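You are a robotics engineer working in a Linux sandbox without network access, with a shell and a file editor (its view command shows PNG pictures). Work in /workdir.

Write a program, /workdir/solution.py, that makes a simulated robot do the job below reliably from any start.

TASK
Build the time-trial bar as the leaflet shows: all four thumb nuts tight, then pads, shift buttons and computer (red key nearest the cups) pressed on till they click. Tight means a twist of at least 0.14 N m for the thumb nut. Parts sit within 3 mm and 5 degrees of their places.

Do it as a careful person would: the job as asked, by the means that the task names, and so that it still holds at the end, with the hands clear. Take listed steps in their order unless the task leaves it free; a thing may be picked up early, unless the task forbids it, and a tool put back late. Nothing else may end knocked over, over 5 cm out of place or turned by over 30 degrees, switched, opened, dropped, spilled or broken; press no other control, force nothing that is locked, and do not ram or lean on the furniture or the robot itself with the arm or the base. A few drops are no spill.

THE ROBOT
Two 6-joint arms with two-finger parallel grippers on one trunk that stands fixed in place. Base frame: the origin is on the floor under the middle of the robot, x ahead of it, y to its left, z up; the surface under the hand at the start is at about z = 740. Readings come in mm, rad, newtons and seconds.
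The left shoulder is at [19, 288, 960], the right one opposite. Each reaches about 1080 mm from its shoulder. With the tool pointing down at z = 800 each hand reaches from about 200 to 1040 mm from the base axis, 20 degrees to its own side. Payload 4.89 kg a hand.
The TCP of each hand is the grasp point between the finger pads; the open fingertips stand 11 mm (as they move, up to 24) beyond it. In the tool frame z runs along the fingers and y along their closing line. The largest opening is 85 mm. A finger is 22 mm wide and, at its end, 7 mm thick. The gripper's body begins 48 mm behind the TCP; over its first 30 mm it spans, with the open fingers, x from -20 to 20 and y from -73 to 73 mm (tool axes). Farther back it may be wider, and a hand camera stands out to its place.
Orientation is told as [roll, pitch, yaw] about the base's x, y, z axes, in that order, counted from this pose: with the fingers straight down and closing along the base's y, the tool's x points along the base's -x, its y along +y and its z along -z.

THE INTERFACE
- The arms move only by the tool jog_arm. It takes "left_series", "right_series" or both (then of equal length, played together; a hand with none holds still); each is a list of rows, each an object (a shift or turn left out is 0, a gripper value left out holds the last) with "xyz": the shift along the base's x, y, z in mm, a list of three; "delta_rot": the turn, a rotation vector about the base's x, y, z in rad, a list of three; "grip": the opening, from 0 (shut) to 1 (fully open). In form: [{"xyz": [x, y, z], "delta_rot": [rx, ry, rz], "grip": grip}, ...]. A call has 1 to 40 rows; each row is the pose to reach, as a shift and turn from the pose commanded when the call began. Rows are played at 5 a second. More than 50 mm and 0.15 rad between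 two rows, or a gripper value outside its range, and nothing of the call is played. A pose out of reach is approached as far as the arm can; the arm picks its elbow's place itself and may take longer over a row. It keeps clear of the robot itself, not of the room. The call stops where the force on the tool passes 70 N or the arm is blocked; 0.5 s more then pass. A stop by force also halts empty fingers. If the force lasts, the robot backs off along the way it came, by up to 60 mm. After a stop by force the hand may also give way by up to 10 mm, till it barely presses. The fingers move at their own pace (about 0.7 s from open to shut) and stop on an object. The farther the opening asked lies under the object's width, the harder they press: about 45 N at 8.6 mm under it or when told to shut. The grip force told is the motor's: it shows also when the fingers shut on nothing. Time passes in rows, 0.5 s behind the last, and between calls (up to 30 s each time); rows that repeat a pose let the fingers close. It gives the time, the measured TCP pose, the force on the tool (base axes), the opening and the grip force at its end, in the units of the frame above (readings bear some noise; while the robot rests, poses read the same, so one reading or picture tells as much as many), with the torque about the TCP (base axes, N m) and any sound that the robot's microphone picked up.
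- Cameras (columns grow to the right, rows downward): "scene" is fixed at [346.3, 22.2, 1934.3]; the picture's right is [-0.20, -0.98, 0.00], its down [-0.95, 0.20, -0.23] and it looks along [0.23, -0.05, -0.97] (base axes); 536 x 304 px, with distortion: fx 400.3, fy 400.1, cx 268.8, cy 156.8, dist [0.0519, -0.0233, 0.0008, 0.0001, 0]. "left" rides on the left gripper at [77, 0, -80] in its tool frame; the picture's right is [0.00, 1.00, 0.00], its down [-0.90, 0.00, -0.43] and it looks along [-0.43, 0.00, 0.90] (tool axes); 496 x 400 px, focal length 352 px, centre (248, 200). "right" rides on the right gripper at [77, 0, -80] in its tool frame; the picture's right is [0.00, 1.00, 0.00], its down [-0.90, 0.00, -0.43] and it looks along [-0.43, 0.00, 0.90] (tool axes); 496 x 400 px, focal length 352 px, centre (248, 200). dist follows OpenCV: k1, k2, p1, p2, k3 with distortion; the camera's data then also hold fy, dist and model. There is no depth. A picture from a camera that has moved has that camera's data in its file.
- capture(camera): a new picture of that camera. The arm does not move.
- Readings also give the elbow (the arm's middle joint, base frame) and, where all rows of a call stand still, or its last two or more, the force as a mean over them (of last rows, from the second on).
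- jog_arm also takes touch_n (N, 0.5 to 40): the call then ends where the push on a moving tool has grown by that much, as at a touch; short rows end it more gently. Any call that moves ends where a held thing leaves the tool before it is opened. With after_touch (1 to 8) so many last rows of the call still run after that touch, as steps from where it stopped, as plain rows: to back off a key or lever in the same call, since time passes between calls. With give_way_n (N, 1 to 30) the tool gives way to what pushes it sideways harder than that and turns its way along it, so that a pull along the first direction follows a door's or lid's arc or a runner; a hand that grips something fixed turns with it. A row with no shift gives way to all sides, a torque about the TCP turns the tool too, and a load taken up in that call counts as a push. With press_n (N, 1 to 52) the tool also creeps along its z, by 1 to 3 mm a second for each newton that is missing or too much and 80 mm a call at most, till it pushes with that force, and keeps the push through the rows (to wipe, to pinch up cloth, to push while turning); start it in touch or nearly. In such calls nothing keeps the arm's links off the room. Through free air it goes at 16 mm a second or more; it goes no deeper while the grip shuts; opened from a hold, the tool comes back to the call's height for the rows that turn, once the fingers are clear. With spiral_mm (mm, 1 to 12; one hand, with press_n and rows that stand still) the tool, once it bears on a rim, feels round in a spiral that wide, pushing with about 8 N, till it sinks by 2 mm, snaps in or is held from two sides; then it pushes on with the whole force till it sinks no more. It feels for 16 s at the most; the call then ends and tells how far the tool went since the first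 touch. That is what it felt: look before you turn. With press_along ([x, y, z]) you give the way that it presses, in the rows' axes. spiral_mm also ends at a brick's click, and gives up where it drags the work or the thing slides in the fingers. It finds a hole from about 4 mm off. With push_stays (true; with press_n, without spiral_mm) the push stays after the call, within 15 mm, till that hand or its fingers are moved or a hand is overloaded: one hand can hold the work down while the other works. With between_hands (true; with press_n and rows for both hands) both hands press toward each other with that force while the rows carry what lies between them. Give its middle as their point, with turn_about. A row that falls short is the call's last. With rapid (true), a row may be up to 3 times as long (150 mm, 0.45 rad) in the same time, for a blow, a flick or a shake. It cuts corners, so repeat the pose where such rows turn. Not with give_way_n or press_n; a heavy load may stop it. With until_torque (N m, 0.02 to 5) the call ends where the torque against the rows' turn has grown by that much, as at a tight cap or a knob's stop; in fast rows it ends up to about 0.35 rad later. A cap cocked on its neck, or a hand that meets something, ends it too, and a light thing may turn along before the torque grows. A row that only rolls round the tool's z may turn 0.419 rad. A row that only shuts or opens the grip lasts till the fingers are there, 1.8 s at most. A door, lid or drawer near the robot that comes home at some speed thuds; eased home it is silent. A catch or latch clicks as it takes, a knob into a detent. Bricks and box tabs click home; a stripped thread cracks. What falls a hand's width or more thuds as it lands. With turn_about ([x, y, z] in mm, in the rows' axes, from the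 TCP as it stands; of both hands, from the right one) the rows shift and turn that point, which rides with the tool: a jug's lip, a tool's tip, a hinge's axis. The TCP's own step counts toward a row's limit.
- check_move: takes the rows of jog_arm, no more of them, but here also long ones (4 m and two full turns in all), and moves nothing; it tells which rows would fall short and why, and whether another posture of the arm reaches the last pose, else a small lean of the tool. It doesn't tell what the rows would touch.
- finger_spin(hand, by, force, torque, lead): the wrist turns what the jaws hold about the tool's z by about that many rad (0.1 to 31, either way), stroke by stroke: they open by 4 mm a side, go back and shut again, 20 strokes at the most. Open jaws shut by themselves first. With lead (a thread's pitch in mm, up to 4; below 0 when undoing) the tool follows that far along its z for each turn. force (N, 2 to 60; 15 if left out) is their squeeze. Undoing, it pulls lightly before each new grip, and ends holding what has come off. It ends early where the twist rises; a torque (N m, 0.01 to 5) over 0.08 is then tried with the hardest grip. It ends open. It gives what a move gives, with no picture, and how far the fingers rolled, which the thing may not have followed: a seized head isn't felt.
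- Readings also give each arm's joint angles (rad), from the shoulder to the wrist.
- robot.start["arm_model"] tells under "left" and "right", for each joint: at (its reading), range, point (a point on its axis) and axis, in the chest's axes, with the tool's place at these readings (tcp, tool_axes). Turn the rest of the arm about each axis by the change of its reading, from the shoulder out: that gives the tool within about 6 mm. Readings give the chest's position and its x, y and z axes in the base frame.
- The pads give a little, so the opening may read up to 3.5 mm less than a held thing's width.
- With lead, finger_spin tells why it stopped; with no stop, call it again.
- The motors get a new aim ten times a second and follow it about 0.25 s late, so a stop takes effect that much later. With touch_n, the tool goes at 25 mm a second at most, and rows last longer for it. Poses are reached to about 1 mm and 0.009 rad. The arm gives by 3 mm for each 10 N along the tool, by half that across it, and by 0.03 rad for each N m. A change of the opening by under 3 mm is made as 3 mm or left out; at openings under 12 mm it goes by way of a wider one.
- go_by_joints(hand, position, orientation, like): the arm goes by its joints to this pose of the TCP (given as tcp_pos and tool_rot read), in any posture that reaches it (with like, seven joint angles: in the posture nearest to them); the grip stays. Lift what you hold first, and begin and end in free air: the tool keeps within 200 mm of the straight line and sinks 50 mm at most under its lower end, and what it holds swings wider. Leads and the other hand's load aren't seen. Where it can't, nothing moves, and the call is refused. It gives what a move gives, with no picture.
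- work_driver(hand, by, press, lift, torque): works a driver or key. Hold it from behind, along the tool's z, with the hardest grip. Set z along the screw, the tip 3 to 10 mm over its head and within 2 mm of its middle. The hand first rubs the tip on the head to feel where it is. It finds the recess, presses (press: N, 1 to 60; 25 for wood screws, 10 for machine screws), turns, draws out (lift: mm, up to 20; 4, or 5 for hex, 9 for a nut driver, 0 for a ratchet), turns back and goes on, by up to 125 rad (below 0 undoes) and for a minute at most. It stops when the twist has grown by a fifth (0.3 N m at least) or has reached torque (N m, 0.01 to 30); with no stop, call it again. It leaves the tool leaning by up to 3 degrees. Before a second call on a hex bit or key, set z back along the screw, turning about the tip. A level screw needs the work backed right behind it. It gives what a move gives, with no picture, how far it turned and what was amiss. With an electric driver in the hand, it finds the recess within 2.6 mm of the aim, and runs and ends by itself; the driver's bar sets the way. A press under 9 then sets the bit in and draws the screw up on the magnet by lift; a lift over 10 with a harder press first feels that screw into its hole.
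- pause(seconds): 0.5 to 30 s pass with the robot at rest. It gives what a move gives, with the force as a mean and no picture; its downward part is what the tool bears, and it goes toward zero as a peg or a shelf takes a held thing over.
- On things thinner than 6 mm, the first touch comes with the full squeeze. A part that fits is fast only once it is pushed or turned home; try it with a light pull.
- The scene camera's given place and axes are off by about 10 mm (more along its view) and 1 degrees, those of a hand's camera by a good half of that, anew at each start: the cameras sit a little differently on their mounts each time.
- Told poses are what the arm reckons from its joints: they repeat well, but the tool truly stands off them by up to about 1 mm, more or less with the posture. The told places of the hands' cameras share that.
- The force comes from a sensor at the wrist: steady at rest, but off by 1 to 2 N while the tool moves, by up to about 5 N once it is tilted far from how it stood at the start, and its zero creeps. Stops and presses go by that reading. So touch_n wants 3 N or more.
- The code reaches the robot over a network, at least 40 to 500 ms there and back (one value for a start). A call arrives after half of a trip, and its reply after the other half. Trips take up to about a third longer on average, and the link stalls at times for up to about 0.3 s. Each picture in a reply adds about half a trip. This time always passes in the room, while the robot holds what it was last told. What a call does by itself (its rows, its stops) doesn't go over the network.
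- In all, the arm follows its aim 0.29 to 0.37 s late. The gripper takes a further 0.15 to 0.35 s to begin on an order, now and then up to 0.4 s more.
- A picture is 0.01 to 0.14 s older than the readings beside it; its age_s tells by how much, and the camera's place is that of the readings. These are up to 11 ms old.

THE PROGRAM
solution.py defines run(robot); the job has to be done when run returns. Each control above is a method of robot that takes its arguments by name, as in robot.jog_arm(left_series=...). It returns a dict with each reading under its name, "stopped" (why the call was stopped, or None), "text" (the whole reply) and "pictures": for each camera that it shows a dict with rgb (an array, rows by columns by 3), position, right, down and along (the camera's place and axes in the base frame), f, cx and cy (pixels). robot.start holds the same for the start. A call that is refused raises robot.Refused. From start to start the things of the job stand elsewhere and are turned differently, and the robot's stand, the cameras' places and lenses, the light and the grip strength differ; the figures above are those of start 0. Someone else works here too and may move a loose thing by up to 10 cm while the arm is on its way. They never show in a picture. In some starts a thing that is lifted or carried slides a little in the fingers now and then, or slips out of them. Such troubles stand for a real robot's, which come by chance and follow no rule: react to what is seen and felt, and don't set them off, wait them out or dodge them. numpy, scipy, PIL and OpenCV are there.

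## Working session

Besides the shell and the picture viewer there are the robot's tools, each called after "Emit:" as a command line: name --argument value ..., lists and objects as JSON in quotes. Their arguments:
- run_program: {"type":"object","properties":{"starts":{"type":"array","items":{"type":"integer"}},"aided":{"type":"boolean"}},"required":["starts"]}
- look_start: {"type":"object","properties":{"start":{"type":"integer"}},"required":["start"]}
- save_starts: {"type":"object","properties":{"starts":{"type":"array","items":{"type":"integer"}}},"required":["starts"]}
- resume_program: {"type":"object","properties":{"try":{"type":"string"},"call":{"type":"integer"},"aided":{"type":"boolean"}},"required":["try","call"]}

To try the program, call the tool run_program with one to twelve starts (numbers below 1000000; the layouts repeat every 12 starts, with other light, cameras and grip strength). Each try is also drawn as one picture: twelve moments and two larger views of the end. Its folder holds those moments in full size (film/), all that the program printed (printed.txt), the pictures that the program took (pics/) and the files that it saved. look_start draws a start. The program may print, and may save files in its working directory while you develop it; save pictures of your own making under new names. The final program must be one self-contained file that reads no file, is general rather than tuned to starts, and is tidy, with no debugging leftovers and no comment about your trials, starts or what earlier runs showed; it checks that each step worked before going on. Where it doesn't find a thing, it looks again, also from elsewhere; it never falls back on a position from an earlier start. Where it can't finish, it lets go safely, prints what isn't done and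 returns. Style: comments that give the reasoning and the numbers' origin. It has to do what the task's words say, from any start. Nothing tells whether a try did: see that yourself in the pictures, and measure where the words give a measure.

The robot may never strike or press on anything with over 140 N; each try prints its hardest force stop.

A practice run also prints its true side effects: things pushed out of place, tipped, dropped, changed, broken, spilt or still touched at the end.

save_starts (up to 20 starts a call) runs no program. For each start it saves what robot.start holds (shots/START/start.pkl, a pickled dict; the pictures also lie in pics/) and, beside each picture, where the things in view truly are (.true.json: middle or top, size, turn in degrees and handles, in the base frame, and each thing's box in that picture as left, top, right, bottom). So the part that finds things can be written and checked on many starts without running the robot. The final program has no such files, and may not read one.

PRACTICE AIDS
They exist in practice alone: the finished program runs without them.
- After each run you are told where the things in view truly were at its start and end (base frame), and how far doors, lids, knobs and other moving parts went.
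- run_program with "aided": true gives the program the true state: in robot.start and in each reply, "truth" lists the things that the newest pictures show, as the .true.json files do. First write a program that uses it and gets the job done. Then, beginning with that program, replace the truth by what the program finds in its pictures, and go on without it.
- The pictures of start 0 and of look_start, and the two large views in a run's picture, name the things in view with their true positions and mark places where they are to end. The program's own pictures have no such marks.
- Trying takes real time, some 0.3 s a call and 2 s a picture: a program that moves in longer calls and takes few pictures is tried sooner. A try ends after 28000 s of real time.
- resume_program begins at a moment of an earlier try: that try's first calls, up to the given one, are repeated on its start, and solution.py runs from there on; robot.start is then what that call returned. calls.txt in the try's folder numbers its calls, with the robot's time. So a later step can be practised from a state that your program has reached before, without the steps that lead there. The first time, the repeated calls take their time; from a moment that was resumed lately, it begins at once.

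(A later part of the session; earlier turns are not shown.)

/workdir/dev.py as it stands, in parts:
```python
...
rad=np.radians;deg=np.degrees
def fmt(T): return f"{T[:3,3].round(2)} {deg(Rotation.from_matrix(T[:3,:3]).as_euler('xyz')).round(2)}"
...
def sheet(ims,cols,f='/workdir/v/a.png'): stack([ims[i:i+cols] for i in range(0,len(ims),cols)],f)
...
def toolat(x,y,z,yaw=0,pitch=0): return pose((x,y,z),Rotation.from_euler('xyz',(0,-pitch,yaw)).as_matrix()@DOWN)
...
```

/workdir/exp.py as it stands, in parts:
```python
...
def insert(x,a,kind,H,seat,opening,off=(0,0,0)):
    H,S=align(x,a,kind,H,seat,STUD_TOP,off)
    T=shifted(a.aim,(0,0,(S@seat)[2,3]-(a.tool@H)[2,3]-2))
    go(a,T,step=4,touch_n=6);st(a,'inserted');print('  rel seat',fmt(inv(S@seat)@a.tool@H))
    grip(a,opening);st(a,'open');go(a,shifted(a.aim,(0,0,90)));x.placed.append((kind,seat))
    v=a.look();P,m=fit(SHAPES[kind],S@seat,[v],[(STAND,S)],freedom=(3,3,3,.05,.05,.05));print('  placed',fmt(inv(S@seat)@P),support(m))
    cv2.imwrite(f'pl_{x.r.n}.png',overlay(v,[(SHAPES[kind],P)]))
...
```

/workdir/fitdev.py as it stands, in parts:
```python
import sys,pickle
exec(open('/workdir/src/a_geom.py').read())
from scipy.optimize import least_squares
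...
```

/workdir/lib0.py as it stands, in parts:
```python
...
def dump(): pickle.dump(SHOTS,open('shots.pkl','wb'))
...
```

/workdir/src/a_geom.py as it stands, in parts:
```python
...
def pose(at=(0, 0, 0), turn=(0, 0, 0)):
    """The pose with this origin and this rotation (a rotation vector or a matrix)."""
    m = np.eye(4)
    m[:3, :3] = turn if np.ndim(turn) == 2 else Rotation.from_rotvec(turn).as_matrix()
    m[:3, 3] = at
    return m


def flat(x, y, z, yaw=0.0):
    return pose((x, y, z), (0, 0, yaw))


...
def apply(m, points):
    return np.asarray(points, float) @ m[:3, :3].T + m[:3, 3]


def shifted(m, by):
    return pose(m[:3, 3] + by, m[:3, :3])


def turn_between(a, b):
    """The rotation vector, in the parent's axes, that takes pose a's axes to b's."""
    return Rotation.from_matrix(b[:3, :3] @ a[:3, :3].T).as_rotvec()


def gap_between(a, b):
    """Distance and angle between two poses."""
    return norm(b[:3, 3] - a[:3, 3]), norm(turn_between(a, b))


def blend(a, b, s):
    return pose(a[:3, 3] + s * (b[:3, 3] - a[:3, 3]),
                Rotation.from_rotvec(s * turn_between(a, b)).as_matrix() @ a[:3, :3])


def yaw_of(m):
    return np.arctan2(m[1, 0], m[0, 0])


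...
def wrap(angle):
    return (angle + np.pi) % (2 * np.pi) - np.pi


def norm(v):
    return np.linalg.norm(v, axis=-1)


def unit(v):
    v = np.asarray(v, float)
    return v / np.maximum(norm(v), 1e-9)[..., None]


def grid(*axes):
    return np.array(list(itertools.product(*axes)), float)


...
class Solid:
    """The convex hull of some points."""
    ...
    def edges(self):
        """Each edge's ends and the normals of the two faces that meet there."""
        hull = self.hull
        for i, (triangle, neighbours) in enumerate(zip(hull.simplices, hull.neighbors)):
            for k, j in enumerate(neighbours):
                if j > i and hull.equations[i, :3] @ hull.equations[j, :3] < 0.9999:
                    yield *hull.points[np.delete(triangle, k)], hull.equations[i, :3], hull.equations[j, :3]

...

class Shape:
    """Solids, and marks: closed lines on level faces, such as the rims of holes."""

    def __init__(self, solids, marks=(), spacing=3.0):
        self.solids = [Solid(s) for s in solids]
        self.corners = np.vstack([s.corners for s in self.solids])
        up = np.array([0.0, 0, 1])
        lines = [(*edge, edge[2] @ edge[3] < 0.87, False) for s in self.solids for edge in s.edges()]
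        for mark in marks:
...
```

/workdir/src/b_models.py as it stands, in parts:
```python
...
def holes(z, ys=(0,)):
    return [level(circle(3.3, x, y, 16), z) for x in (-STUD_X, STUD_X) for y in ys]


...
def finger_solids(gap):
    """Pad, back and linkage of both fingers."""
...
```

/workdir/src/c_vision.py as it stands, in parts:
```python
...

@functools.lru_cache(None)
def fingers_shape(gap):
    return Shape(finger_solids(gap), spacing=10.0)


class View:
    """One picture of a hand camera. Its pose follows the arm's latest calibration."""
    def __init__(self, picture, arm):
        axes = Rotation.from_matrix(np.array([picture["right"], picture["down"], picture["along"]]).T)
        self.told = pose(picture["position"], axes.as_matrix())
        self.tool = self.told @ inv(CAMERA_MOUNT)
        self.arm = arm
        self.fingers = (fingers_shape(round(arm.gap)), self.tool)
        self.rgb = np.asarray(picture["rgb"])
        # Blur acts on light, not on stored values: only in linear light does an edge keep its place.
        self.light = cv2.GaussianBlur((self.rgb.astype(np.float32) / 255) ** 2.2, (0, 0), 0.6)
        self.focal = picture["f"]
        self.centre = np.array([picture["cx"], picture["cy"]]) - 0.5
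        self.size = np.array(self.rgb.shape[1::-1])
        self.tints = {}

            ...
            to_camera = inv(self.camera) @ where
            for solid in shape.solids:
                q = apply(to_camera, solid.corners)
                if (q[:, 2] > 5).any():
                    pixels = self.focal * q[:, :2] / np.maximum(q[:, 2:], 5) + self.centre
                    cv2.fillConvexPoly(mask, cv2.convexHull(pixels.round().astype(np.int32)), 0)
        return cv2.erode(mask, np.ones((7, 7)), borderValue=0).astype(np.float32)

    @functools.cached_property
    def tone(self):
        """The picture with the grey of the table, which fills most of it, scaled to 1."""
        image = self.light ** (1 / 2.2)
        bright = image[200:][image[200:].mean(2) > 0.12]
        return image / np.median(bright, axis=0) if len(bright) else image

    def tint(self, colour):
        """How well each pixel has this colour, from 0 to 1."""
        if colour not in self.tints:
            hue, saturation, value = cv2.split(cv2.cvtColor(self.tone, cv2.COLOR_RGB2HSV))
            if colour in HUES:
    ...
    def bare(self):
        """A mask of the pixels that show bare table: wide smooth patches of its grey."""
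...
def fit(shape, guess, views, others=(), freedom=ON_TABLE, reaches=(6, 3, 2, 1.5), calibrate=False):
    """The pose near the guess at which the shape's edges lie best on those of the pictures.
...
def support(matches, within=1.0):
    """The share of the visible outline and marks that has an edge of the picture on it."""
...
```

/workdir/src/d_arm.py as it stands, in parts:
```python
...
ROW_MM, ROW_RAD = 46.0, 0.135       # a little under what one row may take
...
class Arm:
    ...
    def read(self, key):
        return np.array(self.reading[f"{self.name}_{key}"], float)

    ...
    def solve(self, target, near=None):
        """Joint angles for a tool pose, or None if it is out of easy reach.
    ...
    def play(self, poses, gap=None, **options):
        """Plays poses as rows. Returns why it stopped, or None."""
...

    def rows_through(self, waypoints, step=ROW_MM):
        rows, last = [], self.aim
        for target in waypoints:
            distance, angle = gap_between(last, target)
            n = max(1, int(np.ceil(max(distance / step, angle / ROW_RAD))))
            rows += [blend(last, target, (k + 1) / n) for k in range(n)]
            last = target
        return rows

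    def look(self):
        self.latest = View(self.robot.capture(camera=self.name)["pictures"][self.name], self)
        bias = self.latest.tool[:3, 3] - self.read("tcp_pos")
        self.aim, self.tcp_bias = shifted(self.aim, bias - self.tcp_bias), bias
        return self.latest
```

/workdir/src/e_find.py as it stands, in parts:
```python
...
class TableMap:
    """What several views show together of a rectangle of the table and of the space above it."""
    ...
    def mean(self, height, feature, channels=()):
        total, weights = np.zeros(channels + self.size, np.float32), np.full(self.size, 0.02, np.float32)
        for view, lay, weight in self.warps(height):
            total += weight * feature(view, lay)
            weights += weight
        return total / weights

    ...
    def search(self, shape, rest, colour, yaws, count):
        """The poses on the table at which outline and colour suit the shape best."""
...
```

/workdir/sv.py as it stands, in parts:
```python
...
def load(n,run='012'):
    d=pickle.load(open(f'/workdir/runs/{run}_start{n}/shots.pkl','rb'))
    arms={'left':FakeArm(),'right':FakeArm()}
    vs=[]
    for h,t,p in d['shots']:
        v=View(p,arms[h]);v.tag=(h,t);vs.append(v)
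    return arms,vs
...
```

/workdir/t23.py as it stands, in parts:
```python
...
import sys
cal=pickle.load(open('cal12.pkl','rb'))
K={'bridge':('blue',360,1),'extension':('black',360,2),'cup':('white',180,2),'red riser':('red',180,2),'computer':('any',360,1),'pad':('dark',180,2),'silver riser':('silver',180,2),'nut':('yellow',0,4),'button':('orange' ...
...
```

View /workdir/v/a.png

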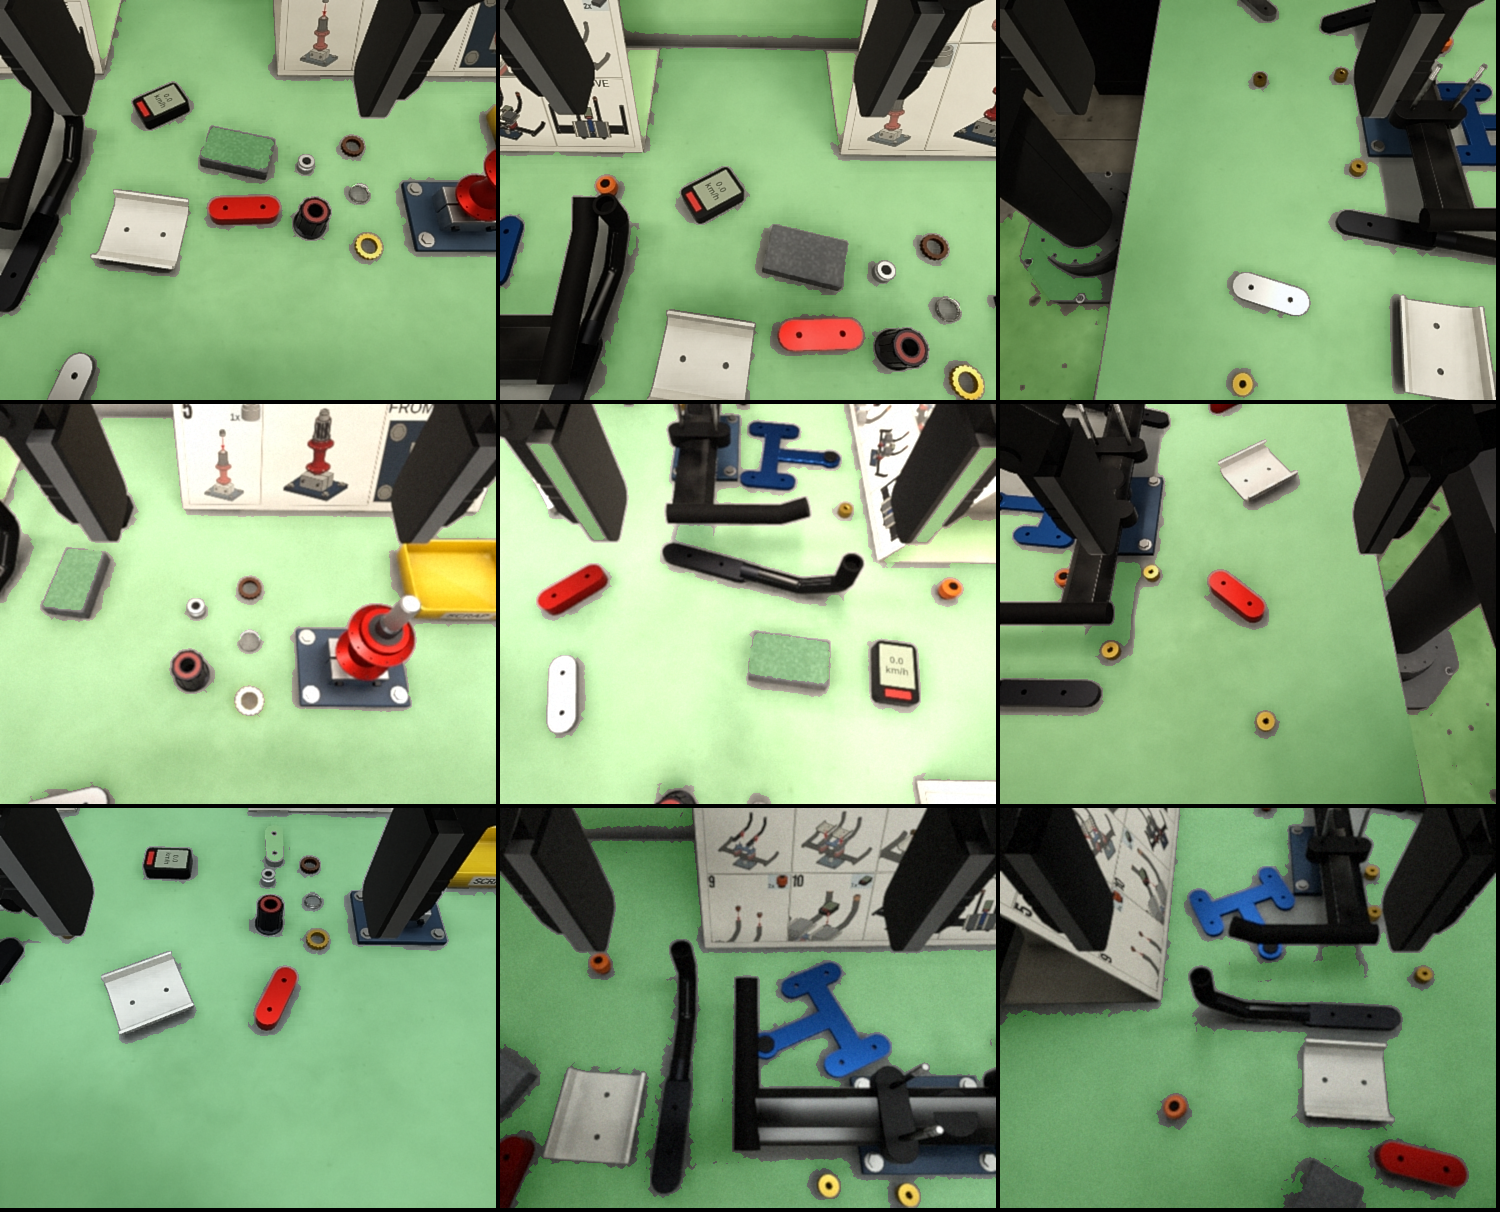

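```bash
cd /workdir; cat > t25.py <<'E'
from sv import *
cal=pickle.load(open('cal12.pkl','rb'))
ims=[]
for n in range(12):
    arms,vs=load(n);t0=time.time()
    vs=[v for v in vs if v.tag[0]=='left' and v.tag[1] in (1,2,6,8,12) or v.tag[0]=='right' and v.tag[1] in (1,2,6,8)]
    for k in arms: arms[k].camera_error=cal[n][k][1]
    S=cal[n]['left'][0];known=[(STAND,S)]
    M=TableMap(vs,known,(100,-800),(1300,800))
    e=M.edges(0);b=M.mean(0,lambda v,lay:lay(v.bare.astype(np.float32)))
    im=np.dstack([e[0],b*.5,e[4]])[::-1,::-1]
    ims.append(cv2.resize((255*np.clip(im,0,1)).astype(np.uint8),None,fx=.75,fy=.75,interpolation=cv2.INTER_AREA))
    X=M.low[0]+CELL*np.arange(M.size[0])-S[0,3];Y=M.low[1]+CELL*np.arange(M.size[1])-S[1,3]
    def pk(p,X):
        i=[k for k in range(1,len(p)-1) if p[k]==p[max(0,k-4):k+5].max() and p[k]>.15];return [(round(X[k]),round(float(p[k]),2)) for k in i]
    print(n,'y',pk(e[0][(X>-300)&(X<400)].mean(0),Y),'x',pk(e[4][:,(abs(Y)>220)&(abs(Y)<500)].mean(1),X))
    del M
    import gc;gc.collect()
sheet(ims,3)
E
python t25.py
```

```text
0 y [(-297, 0.19), (-215, 0.19), (-172, 0.17), (78, 0.2), (605, 0.18)] x [(-425, 0.15), (-360, 0.58), (-72, 0.16), (438, 0.49), (453, 0.37)]
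1 y [(-253, 0.33), (-215, 0.29), (-75, 0.17), (77, 0.17), (295, 0.25), (605, 0.19)] x [(-358, 0.57), (-155, 0.16), (440, 0.41), (457, 0.24)]
2 y [(-193, 0.22), (-175, 0.16), (277, 0.29), (310, 0.22)] x [(415, 0.18), (438, 0.54), (453, 0.42)]
3 y [(155, 0.3), (195, 0.24), (207, 0.27), (605, 0.21)] x [(-358, 0.42), (440, 0.42), (460, 0.28)]
4 y [(-314, 0.18), (106, 0.17), (221, 0.16)] x [(-359, 0.66), (438, 0.27)]
5 y [(-240, 0.34), (-67, 0.17), (183, 0.34), (213, 0.27), (605, 0.24)] x [(-406, 0.24), (-361, 0.69), (437, 0.17)]
6 y [(-347, 0.16), (-214, 0.22), (-179, 0.23), (208, 0.17), (253, 0.16), (606, 0.42)] x [(-359, 0.61), (-54, 0.16), (33, 0.16), (438, 0.28), (463, 0.16)]
7 y [(-246, 0.2), (-213, 0.19), (244, 0.27), (274, 0.3)] x [(-360, 0.62), (440, 0.56)]
8 y [(-245, 0.3), (77, 0.18), (210, 0.21), (310, 0.16), (520, 0.22), (537, 0.2), (607, 0.27)] x [(-359, 0.47), (441, 0.34), (458, 0.27)]
9 y [(-471, 0.19), (-346, 0.15), (-291, 0.23), (-251, 0.27), (-206, 0.16), (211, 0.16)] x [(-374, 0.15), (-359, 0.52), (441, 0.55), (456, 0.39)]
10 y [(-221, 0.31), (-206, 0.31), (-191, 0.31), (-76, 0.16), (189, 0.26), (219, 0.35), (379, 0.15), (607, 0.19)] x [(-359, 0.17), (438, 0.48), (453, 0.32)]
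11 y [(-127, 0.18), (-115, 0.18), (-102, 0.18), (248, 0.41), (273, 0.27)] x [(-358, 0.44), (437, 0.42), (457, 0.35)]
```

View /workdir/v/a.png

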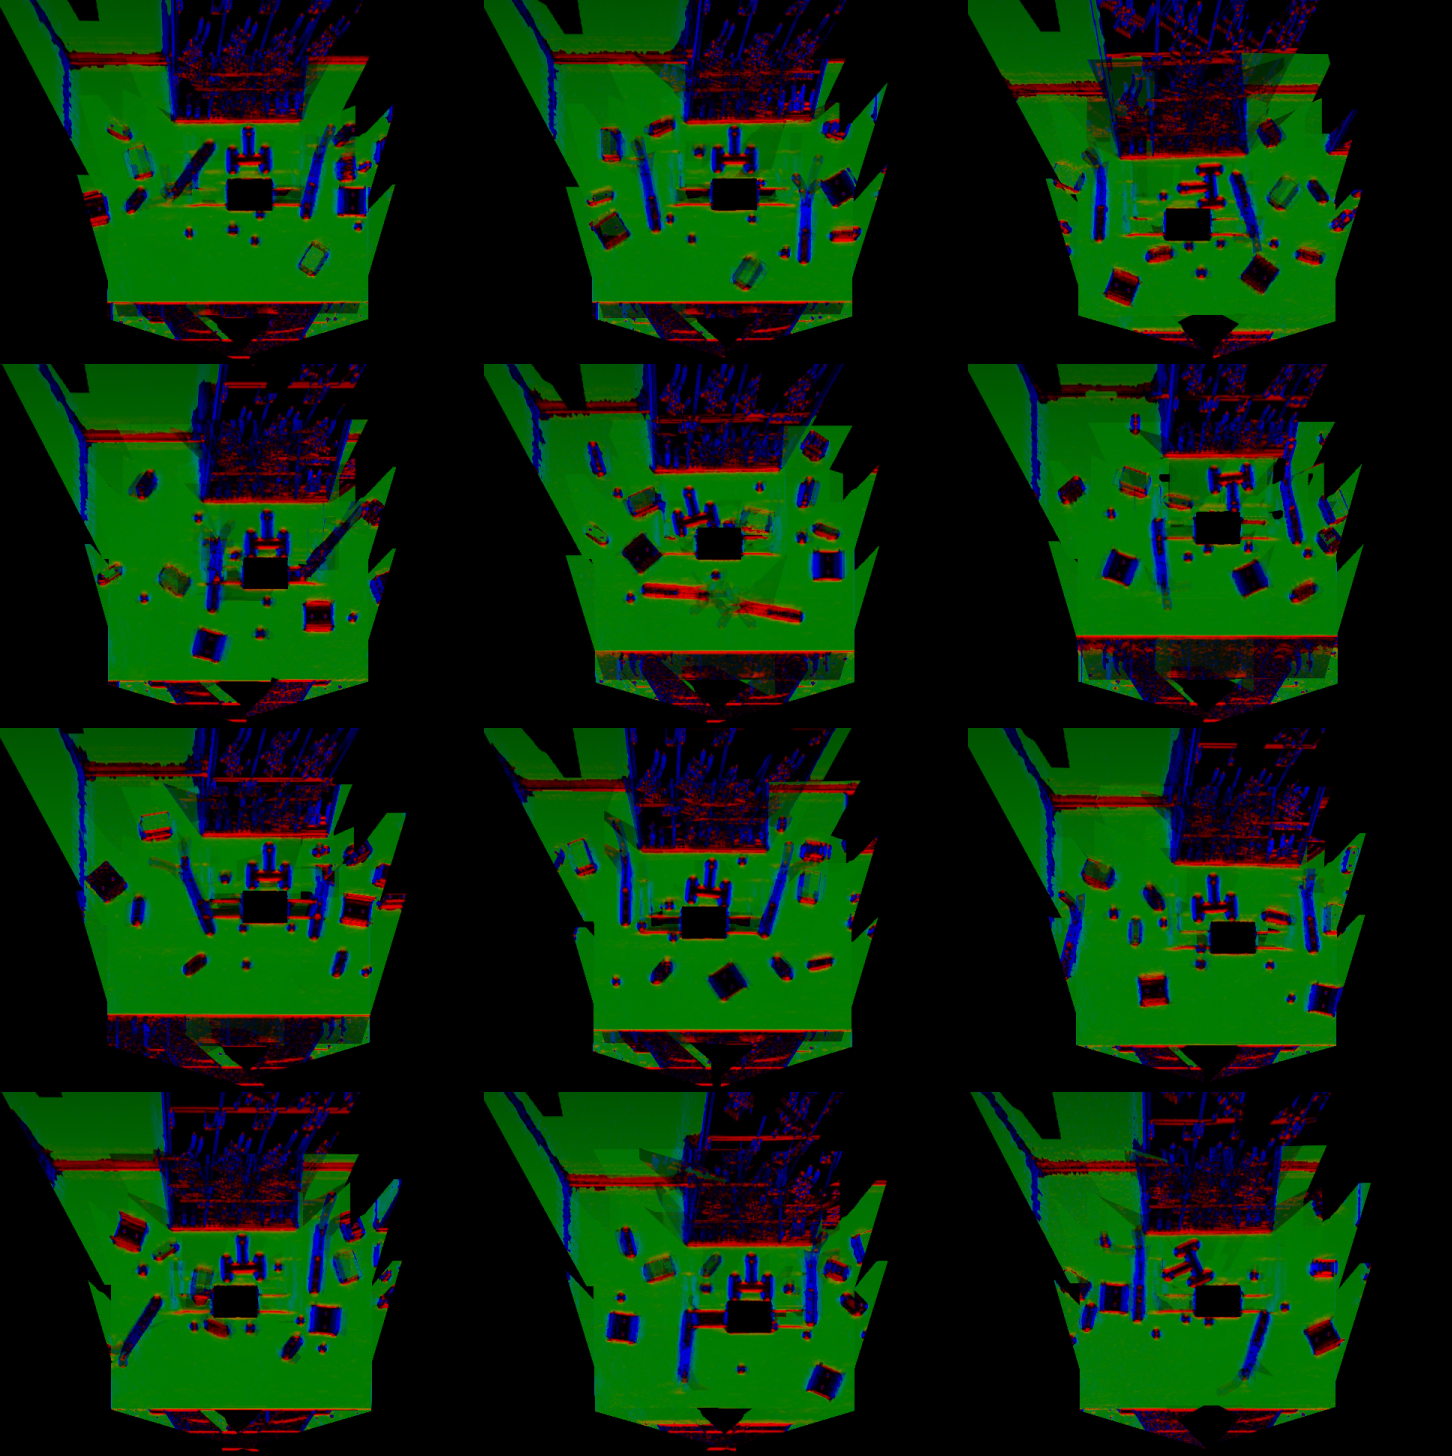

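```bash
cd /workdir; python - <<'E'
s=open('src/a_geom.py').read()
i=s.index('class Shape:')
s=s[:i]+'''class Body:
    """A union of solids."""

    def __init__(self, solids):
        self.solids = [Solid(s) for s in solids]
        self.corners = np.vstack([s.corners for s in self.solids])
        self.bounds = grid(*zip(self.corners.min(0), self.corners.max(0)))

    @functools.cached_property
    def inside(self):
        """Some points spread through the body."""
        points = np.random.default_rng(0).uniform(self.bounds[0], self.bounds[-1], (5000, 3))
        return points[self.distance(points, 1.0) < -1][:40]

    def skin(self, spacing):
        """Points all over the surface, about this far apart."""
        points = [self.corners]
        for triangle in np.vstack([s.hull.points[s.hull.simplices] for s in self.solids]):
            n = int(norm(triangle - np.roll(triangle, 1, 0)).max() / spacing) + 1
            i, j = np.tril_indices(n + 1)
            points.append(np.c_[n - i, i - j, j] / n @ triangle)
        points = np.vstack(points)
        first = np.unique(np.round(points / spacing), axis=0, return_index=True)[1]
        return points[first]

    def distance(self, points, up_to):
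        found = np.full(len(points), float(up_to))
        for s in self.solids:
            near = np.all((points > s.low - up_to) & (points < s.high + up_to), axis=1)
            if near.any():
                found[near] = np.minimum(found[near], s.distance(points[near]))
        return found

    def hides(self, points, eye, grow):
        hidden = np.zeros(len(points), bool)
        rays = unit(points - eye)
        for s in self.solids:
            to_middle = (s.low + s.high) / 2 - eye
            near = ~hidden & (norm(np.cross(rays, to_middle)) < norm(s.high - s.low) / 2 + 2 * abs(grow))
            if near.any():
                hidden[near] = s.hides(points[near], eye, grow)
        return hidden


class Shape(Body):
    """A body with points along its edges and marks: closed lines on level faces, such as holes."""

    def __init__(self, solids, marks=(), spacing=3.0):
        super().__init__(solids)
        up = np.array([0.0, 0, 1])
        lines = [(*edge, edge[2] @ edge[3] < 0.87, False) for s in self.solids for edge in s.edges()]
        for mark in marks:
            facing = up if mark[0, 2] > 0 else -up
            lines += [(a, b, facing, facing, True, True) for a, b in zip(mark, np.roll(mark, 1, 0))]
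        rows = []
        for a, b, one, other, sharp, is_mark in lines:
            length = norm(b - a)
            n = max(1, round(length / spacing))
            rows += [[*(a + (b - a) * (k + 0.5) / n), *(b - a) / length, *one, *other, sharp, is_mark, length / n]
                     for k in range(n)]
        rows = np.array(rows)
        # An edge whose outside lies in or against a neighbouring solid is no edge of the whole.
        outside = rows[:, :3] + 0.6 * unit(rows[:, 6:9] + rows[:, 9:12])
        joined = self.distance(outside, 1.0) < 0.05
        for face in (rows[:, 6:9], rows[:, 9:12]):
            joined |= self.distance(rows[:, :3] + 0.3 * face, 1.0) < 0.05
        rows = rows[~joined | (rows[:, 13] > 0)]
        self.points, self.tangents, self.faces = rows[:, :3], rows[:, 3:6], (rows[:, 6:9], rows[:, 9:12])
        self.sharp, self.is_mark, self.lengths = rows[:, 12] > 0, rows[:, 13] > 0, rows[:, 14]

    def edges_seen(self, eye):
        """Indices of the edge points that show from this eye, and which of them are outline."""
        front = [np.einsum("ij,ij->i", eye - self.points, face) > 0 for face in self.faces]
        index = np.flatnonzero((front[0] != front[1]) | (self.sharp & front[0]))
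        index = index[~self.hides(self.points[index], eye, -0.15)]
        return index, (front[0] != front[1])[index]
'''
s=s.replace('''def turn_between(a, b):''','''def at_height(m, z):
    return pose((*m[:2, 3], z), m[:3, :3])


def turn_between(a, b):''')
s=s.replace('''def yaw_of(m):''','''def steps(a, b, mm, rad):
    """Poses from just after a to b, at most so far apart."""
    distance, angle = gap_between(a, b)
    n = int(max(distance / mm, angle / rad)) + 1
    return [blend(a, b, (k + 1) / n) for k in range(n)]


def yaw_of(m):''')
open('src/a_geom.py','w').write(s)
s=open('src/c_vision.py').read()
s=s.replace('''@functools.lru_cache(None)
def fingers_shape(gap):
    return Shape(finger_solids(gap), spacing=10.0)
''','''@functools.cache
def fingers(gap):
    return Body(finger_solids(gap))
''').replace('fingers_shape(round','fingers(round')
open('src/c_vision.py','w').write(s)
s=open('src/d_arm.py').read()
a=s.index('    def rows_through');b=s.index('    def look')
s=s[:a]+'''    def rows_through(self, waypoints, step=ROW_MM):
        return [row for a, b in zip([self.aim, *waypoints], waypoints) for row in steps(a, b, step, ROW_RAD)]

'''+s[b:]
open('src/d_arm.py','w').write(s)
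E
cat > solution.py <<'E'
import sys;sys.path.insert(0,'/workdir')
from dev import *
def swing(a,b,turn):
    back=flat(0,0,0,-turn)@b
    n=int(max(gap_between(a,b)[0]/ROW_MM,(abs(turn)+gap_between(a,back)[1])/ROW_RAD))+1
    return [pose(blend(a,b,s)[:3,3],(flat(0,0,0,turn*s)@blend(a,back,s))[:3,:3]) for s in np.arange(1,n+1)/n]
def go(a,T):
    q0=a.joints;q1=a.solve(T);assert q1 is not None,T
    need=(q1[5]-q1[0])-(q0[5]-q0[0]);d=yaw_of(T)-yaw_of(a.aim)
    r=a.play(swing(a.aim,T,need+wrap(d-need)),85)
    if r: print('STOP',r)
def run(robot):
    A=[Arm(robot,n) for n in('left','right')];shots=[]
    park=lambda a:go(a,toolat(300,280*a.side,1200))
    for a in A: park(a)
    def snap(a,t):
        p=robot.capture(camera=a.name)['pictures'][a.name];shots.append((a.name,t,dict(p)));return View(p,a)
    V=[]
    for a in A:
        s=a.side
        for i,(x,y,yaw) in enumerate([(380,200,0),(430,260,90),(760,260,90),(640,150,0),(760,260,-90),(740,120,-160),(480,270,-90)]):
            go(a,toolat(x,y*s,1080,rad(yaw*s)));V.append(snap(a,i))
        park(a)
    M=TableMap(V,[],(350,-350),(950,350))
    c=M.search(STAND,np.eye(4),'black',rad(np.arange(-30,31,3)),3);S=c[0][1];print([round(s,2) for s,_ in c],fmt(S))
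    for a in A:
        s=a.side;vs=[v for v in V if v.arm is a]
        for i,(p,yaw) in enumerate((((-60,0,320),0),((60,0,220),90),((60,0,220),0),((60,0,220),-90))):
            go(a,toolat(*apply(S,p),rad(yaw)));vs.append(snap(a,7+i))
        go(a,shifted(a.aim,(0,0,120)))
        S1,m=fit(STAND,S,vs,freedom=(30,30,1,.002,.002,.3),reaches=(20,14,10,6,4,3,2,1.5,1.5),calibrate=True)
        print(a.name,fmt(S1),fmt(a.camera_error),support(m))
        y=S[1,3]+597-200 if s>0 else -540
        for i,(x,yaw) in enumerate(((740,0),(420,0))):
            go(a,toolat(x,y,1080,rad(yaw)));snap(a,11+i)
        park(a)
    pickle.dump(dict(shots=shots,model=robot.start['arm_model']),open('shots.pkl','wb'))
E
python -c "
import solution"
```

```text
(no output)
```

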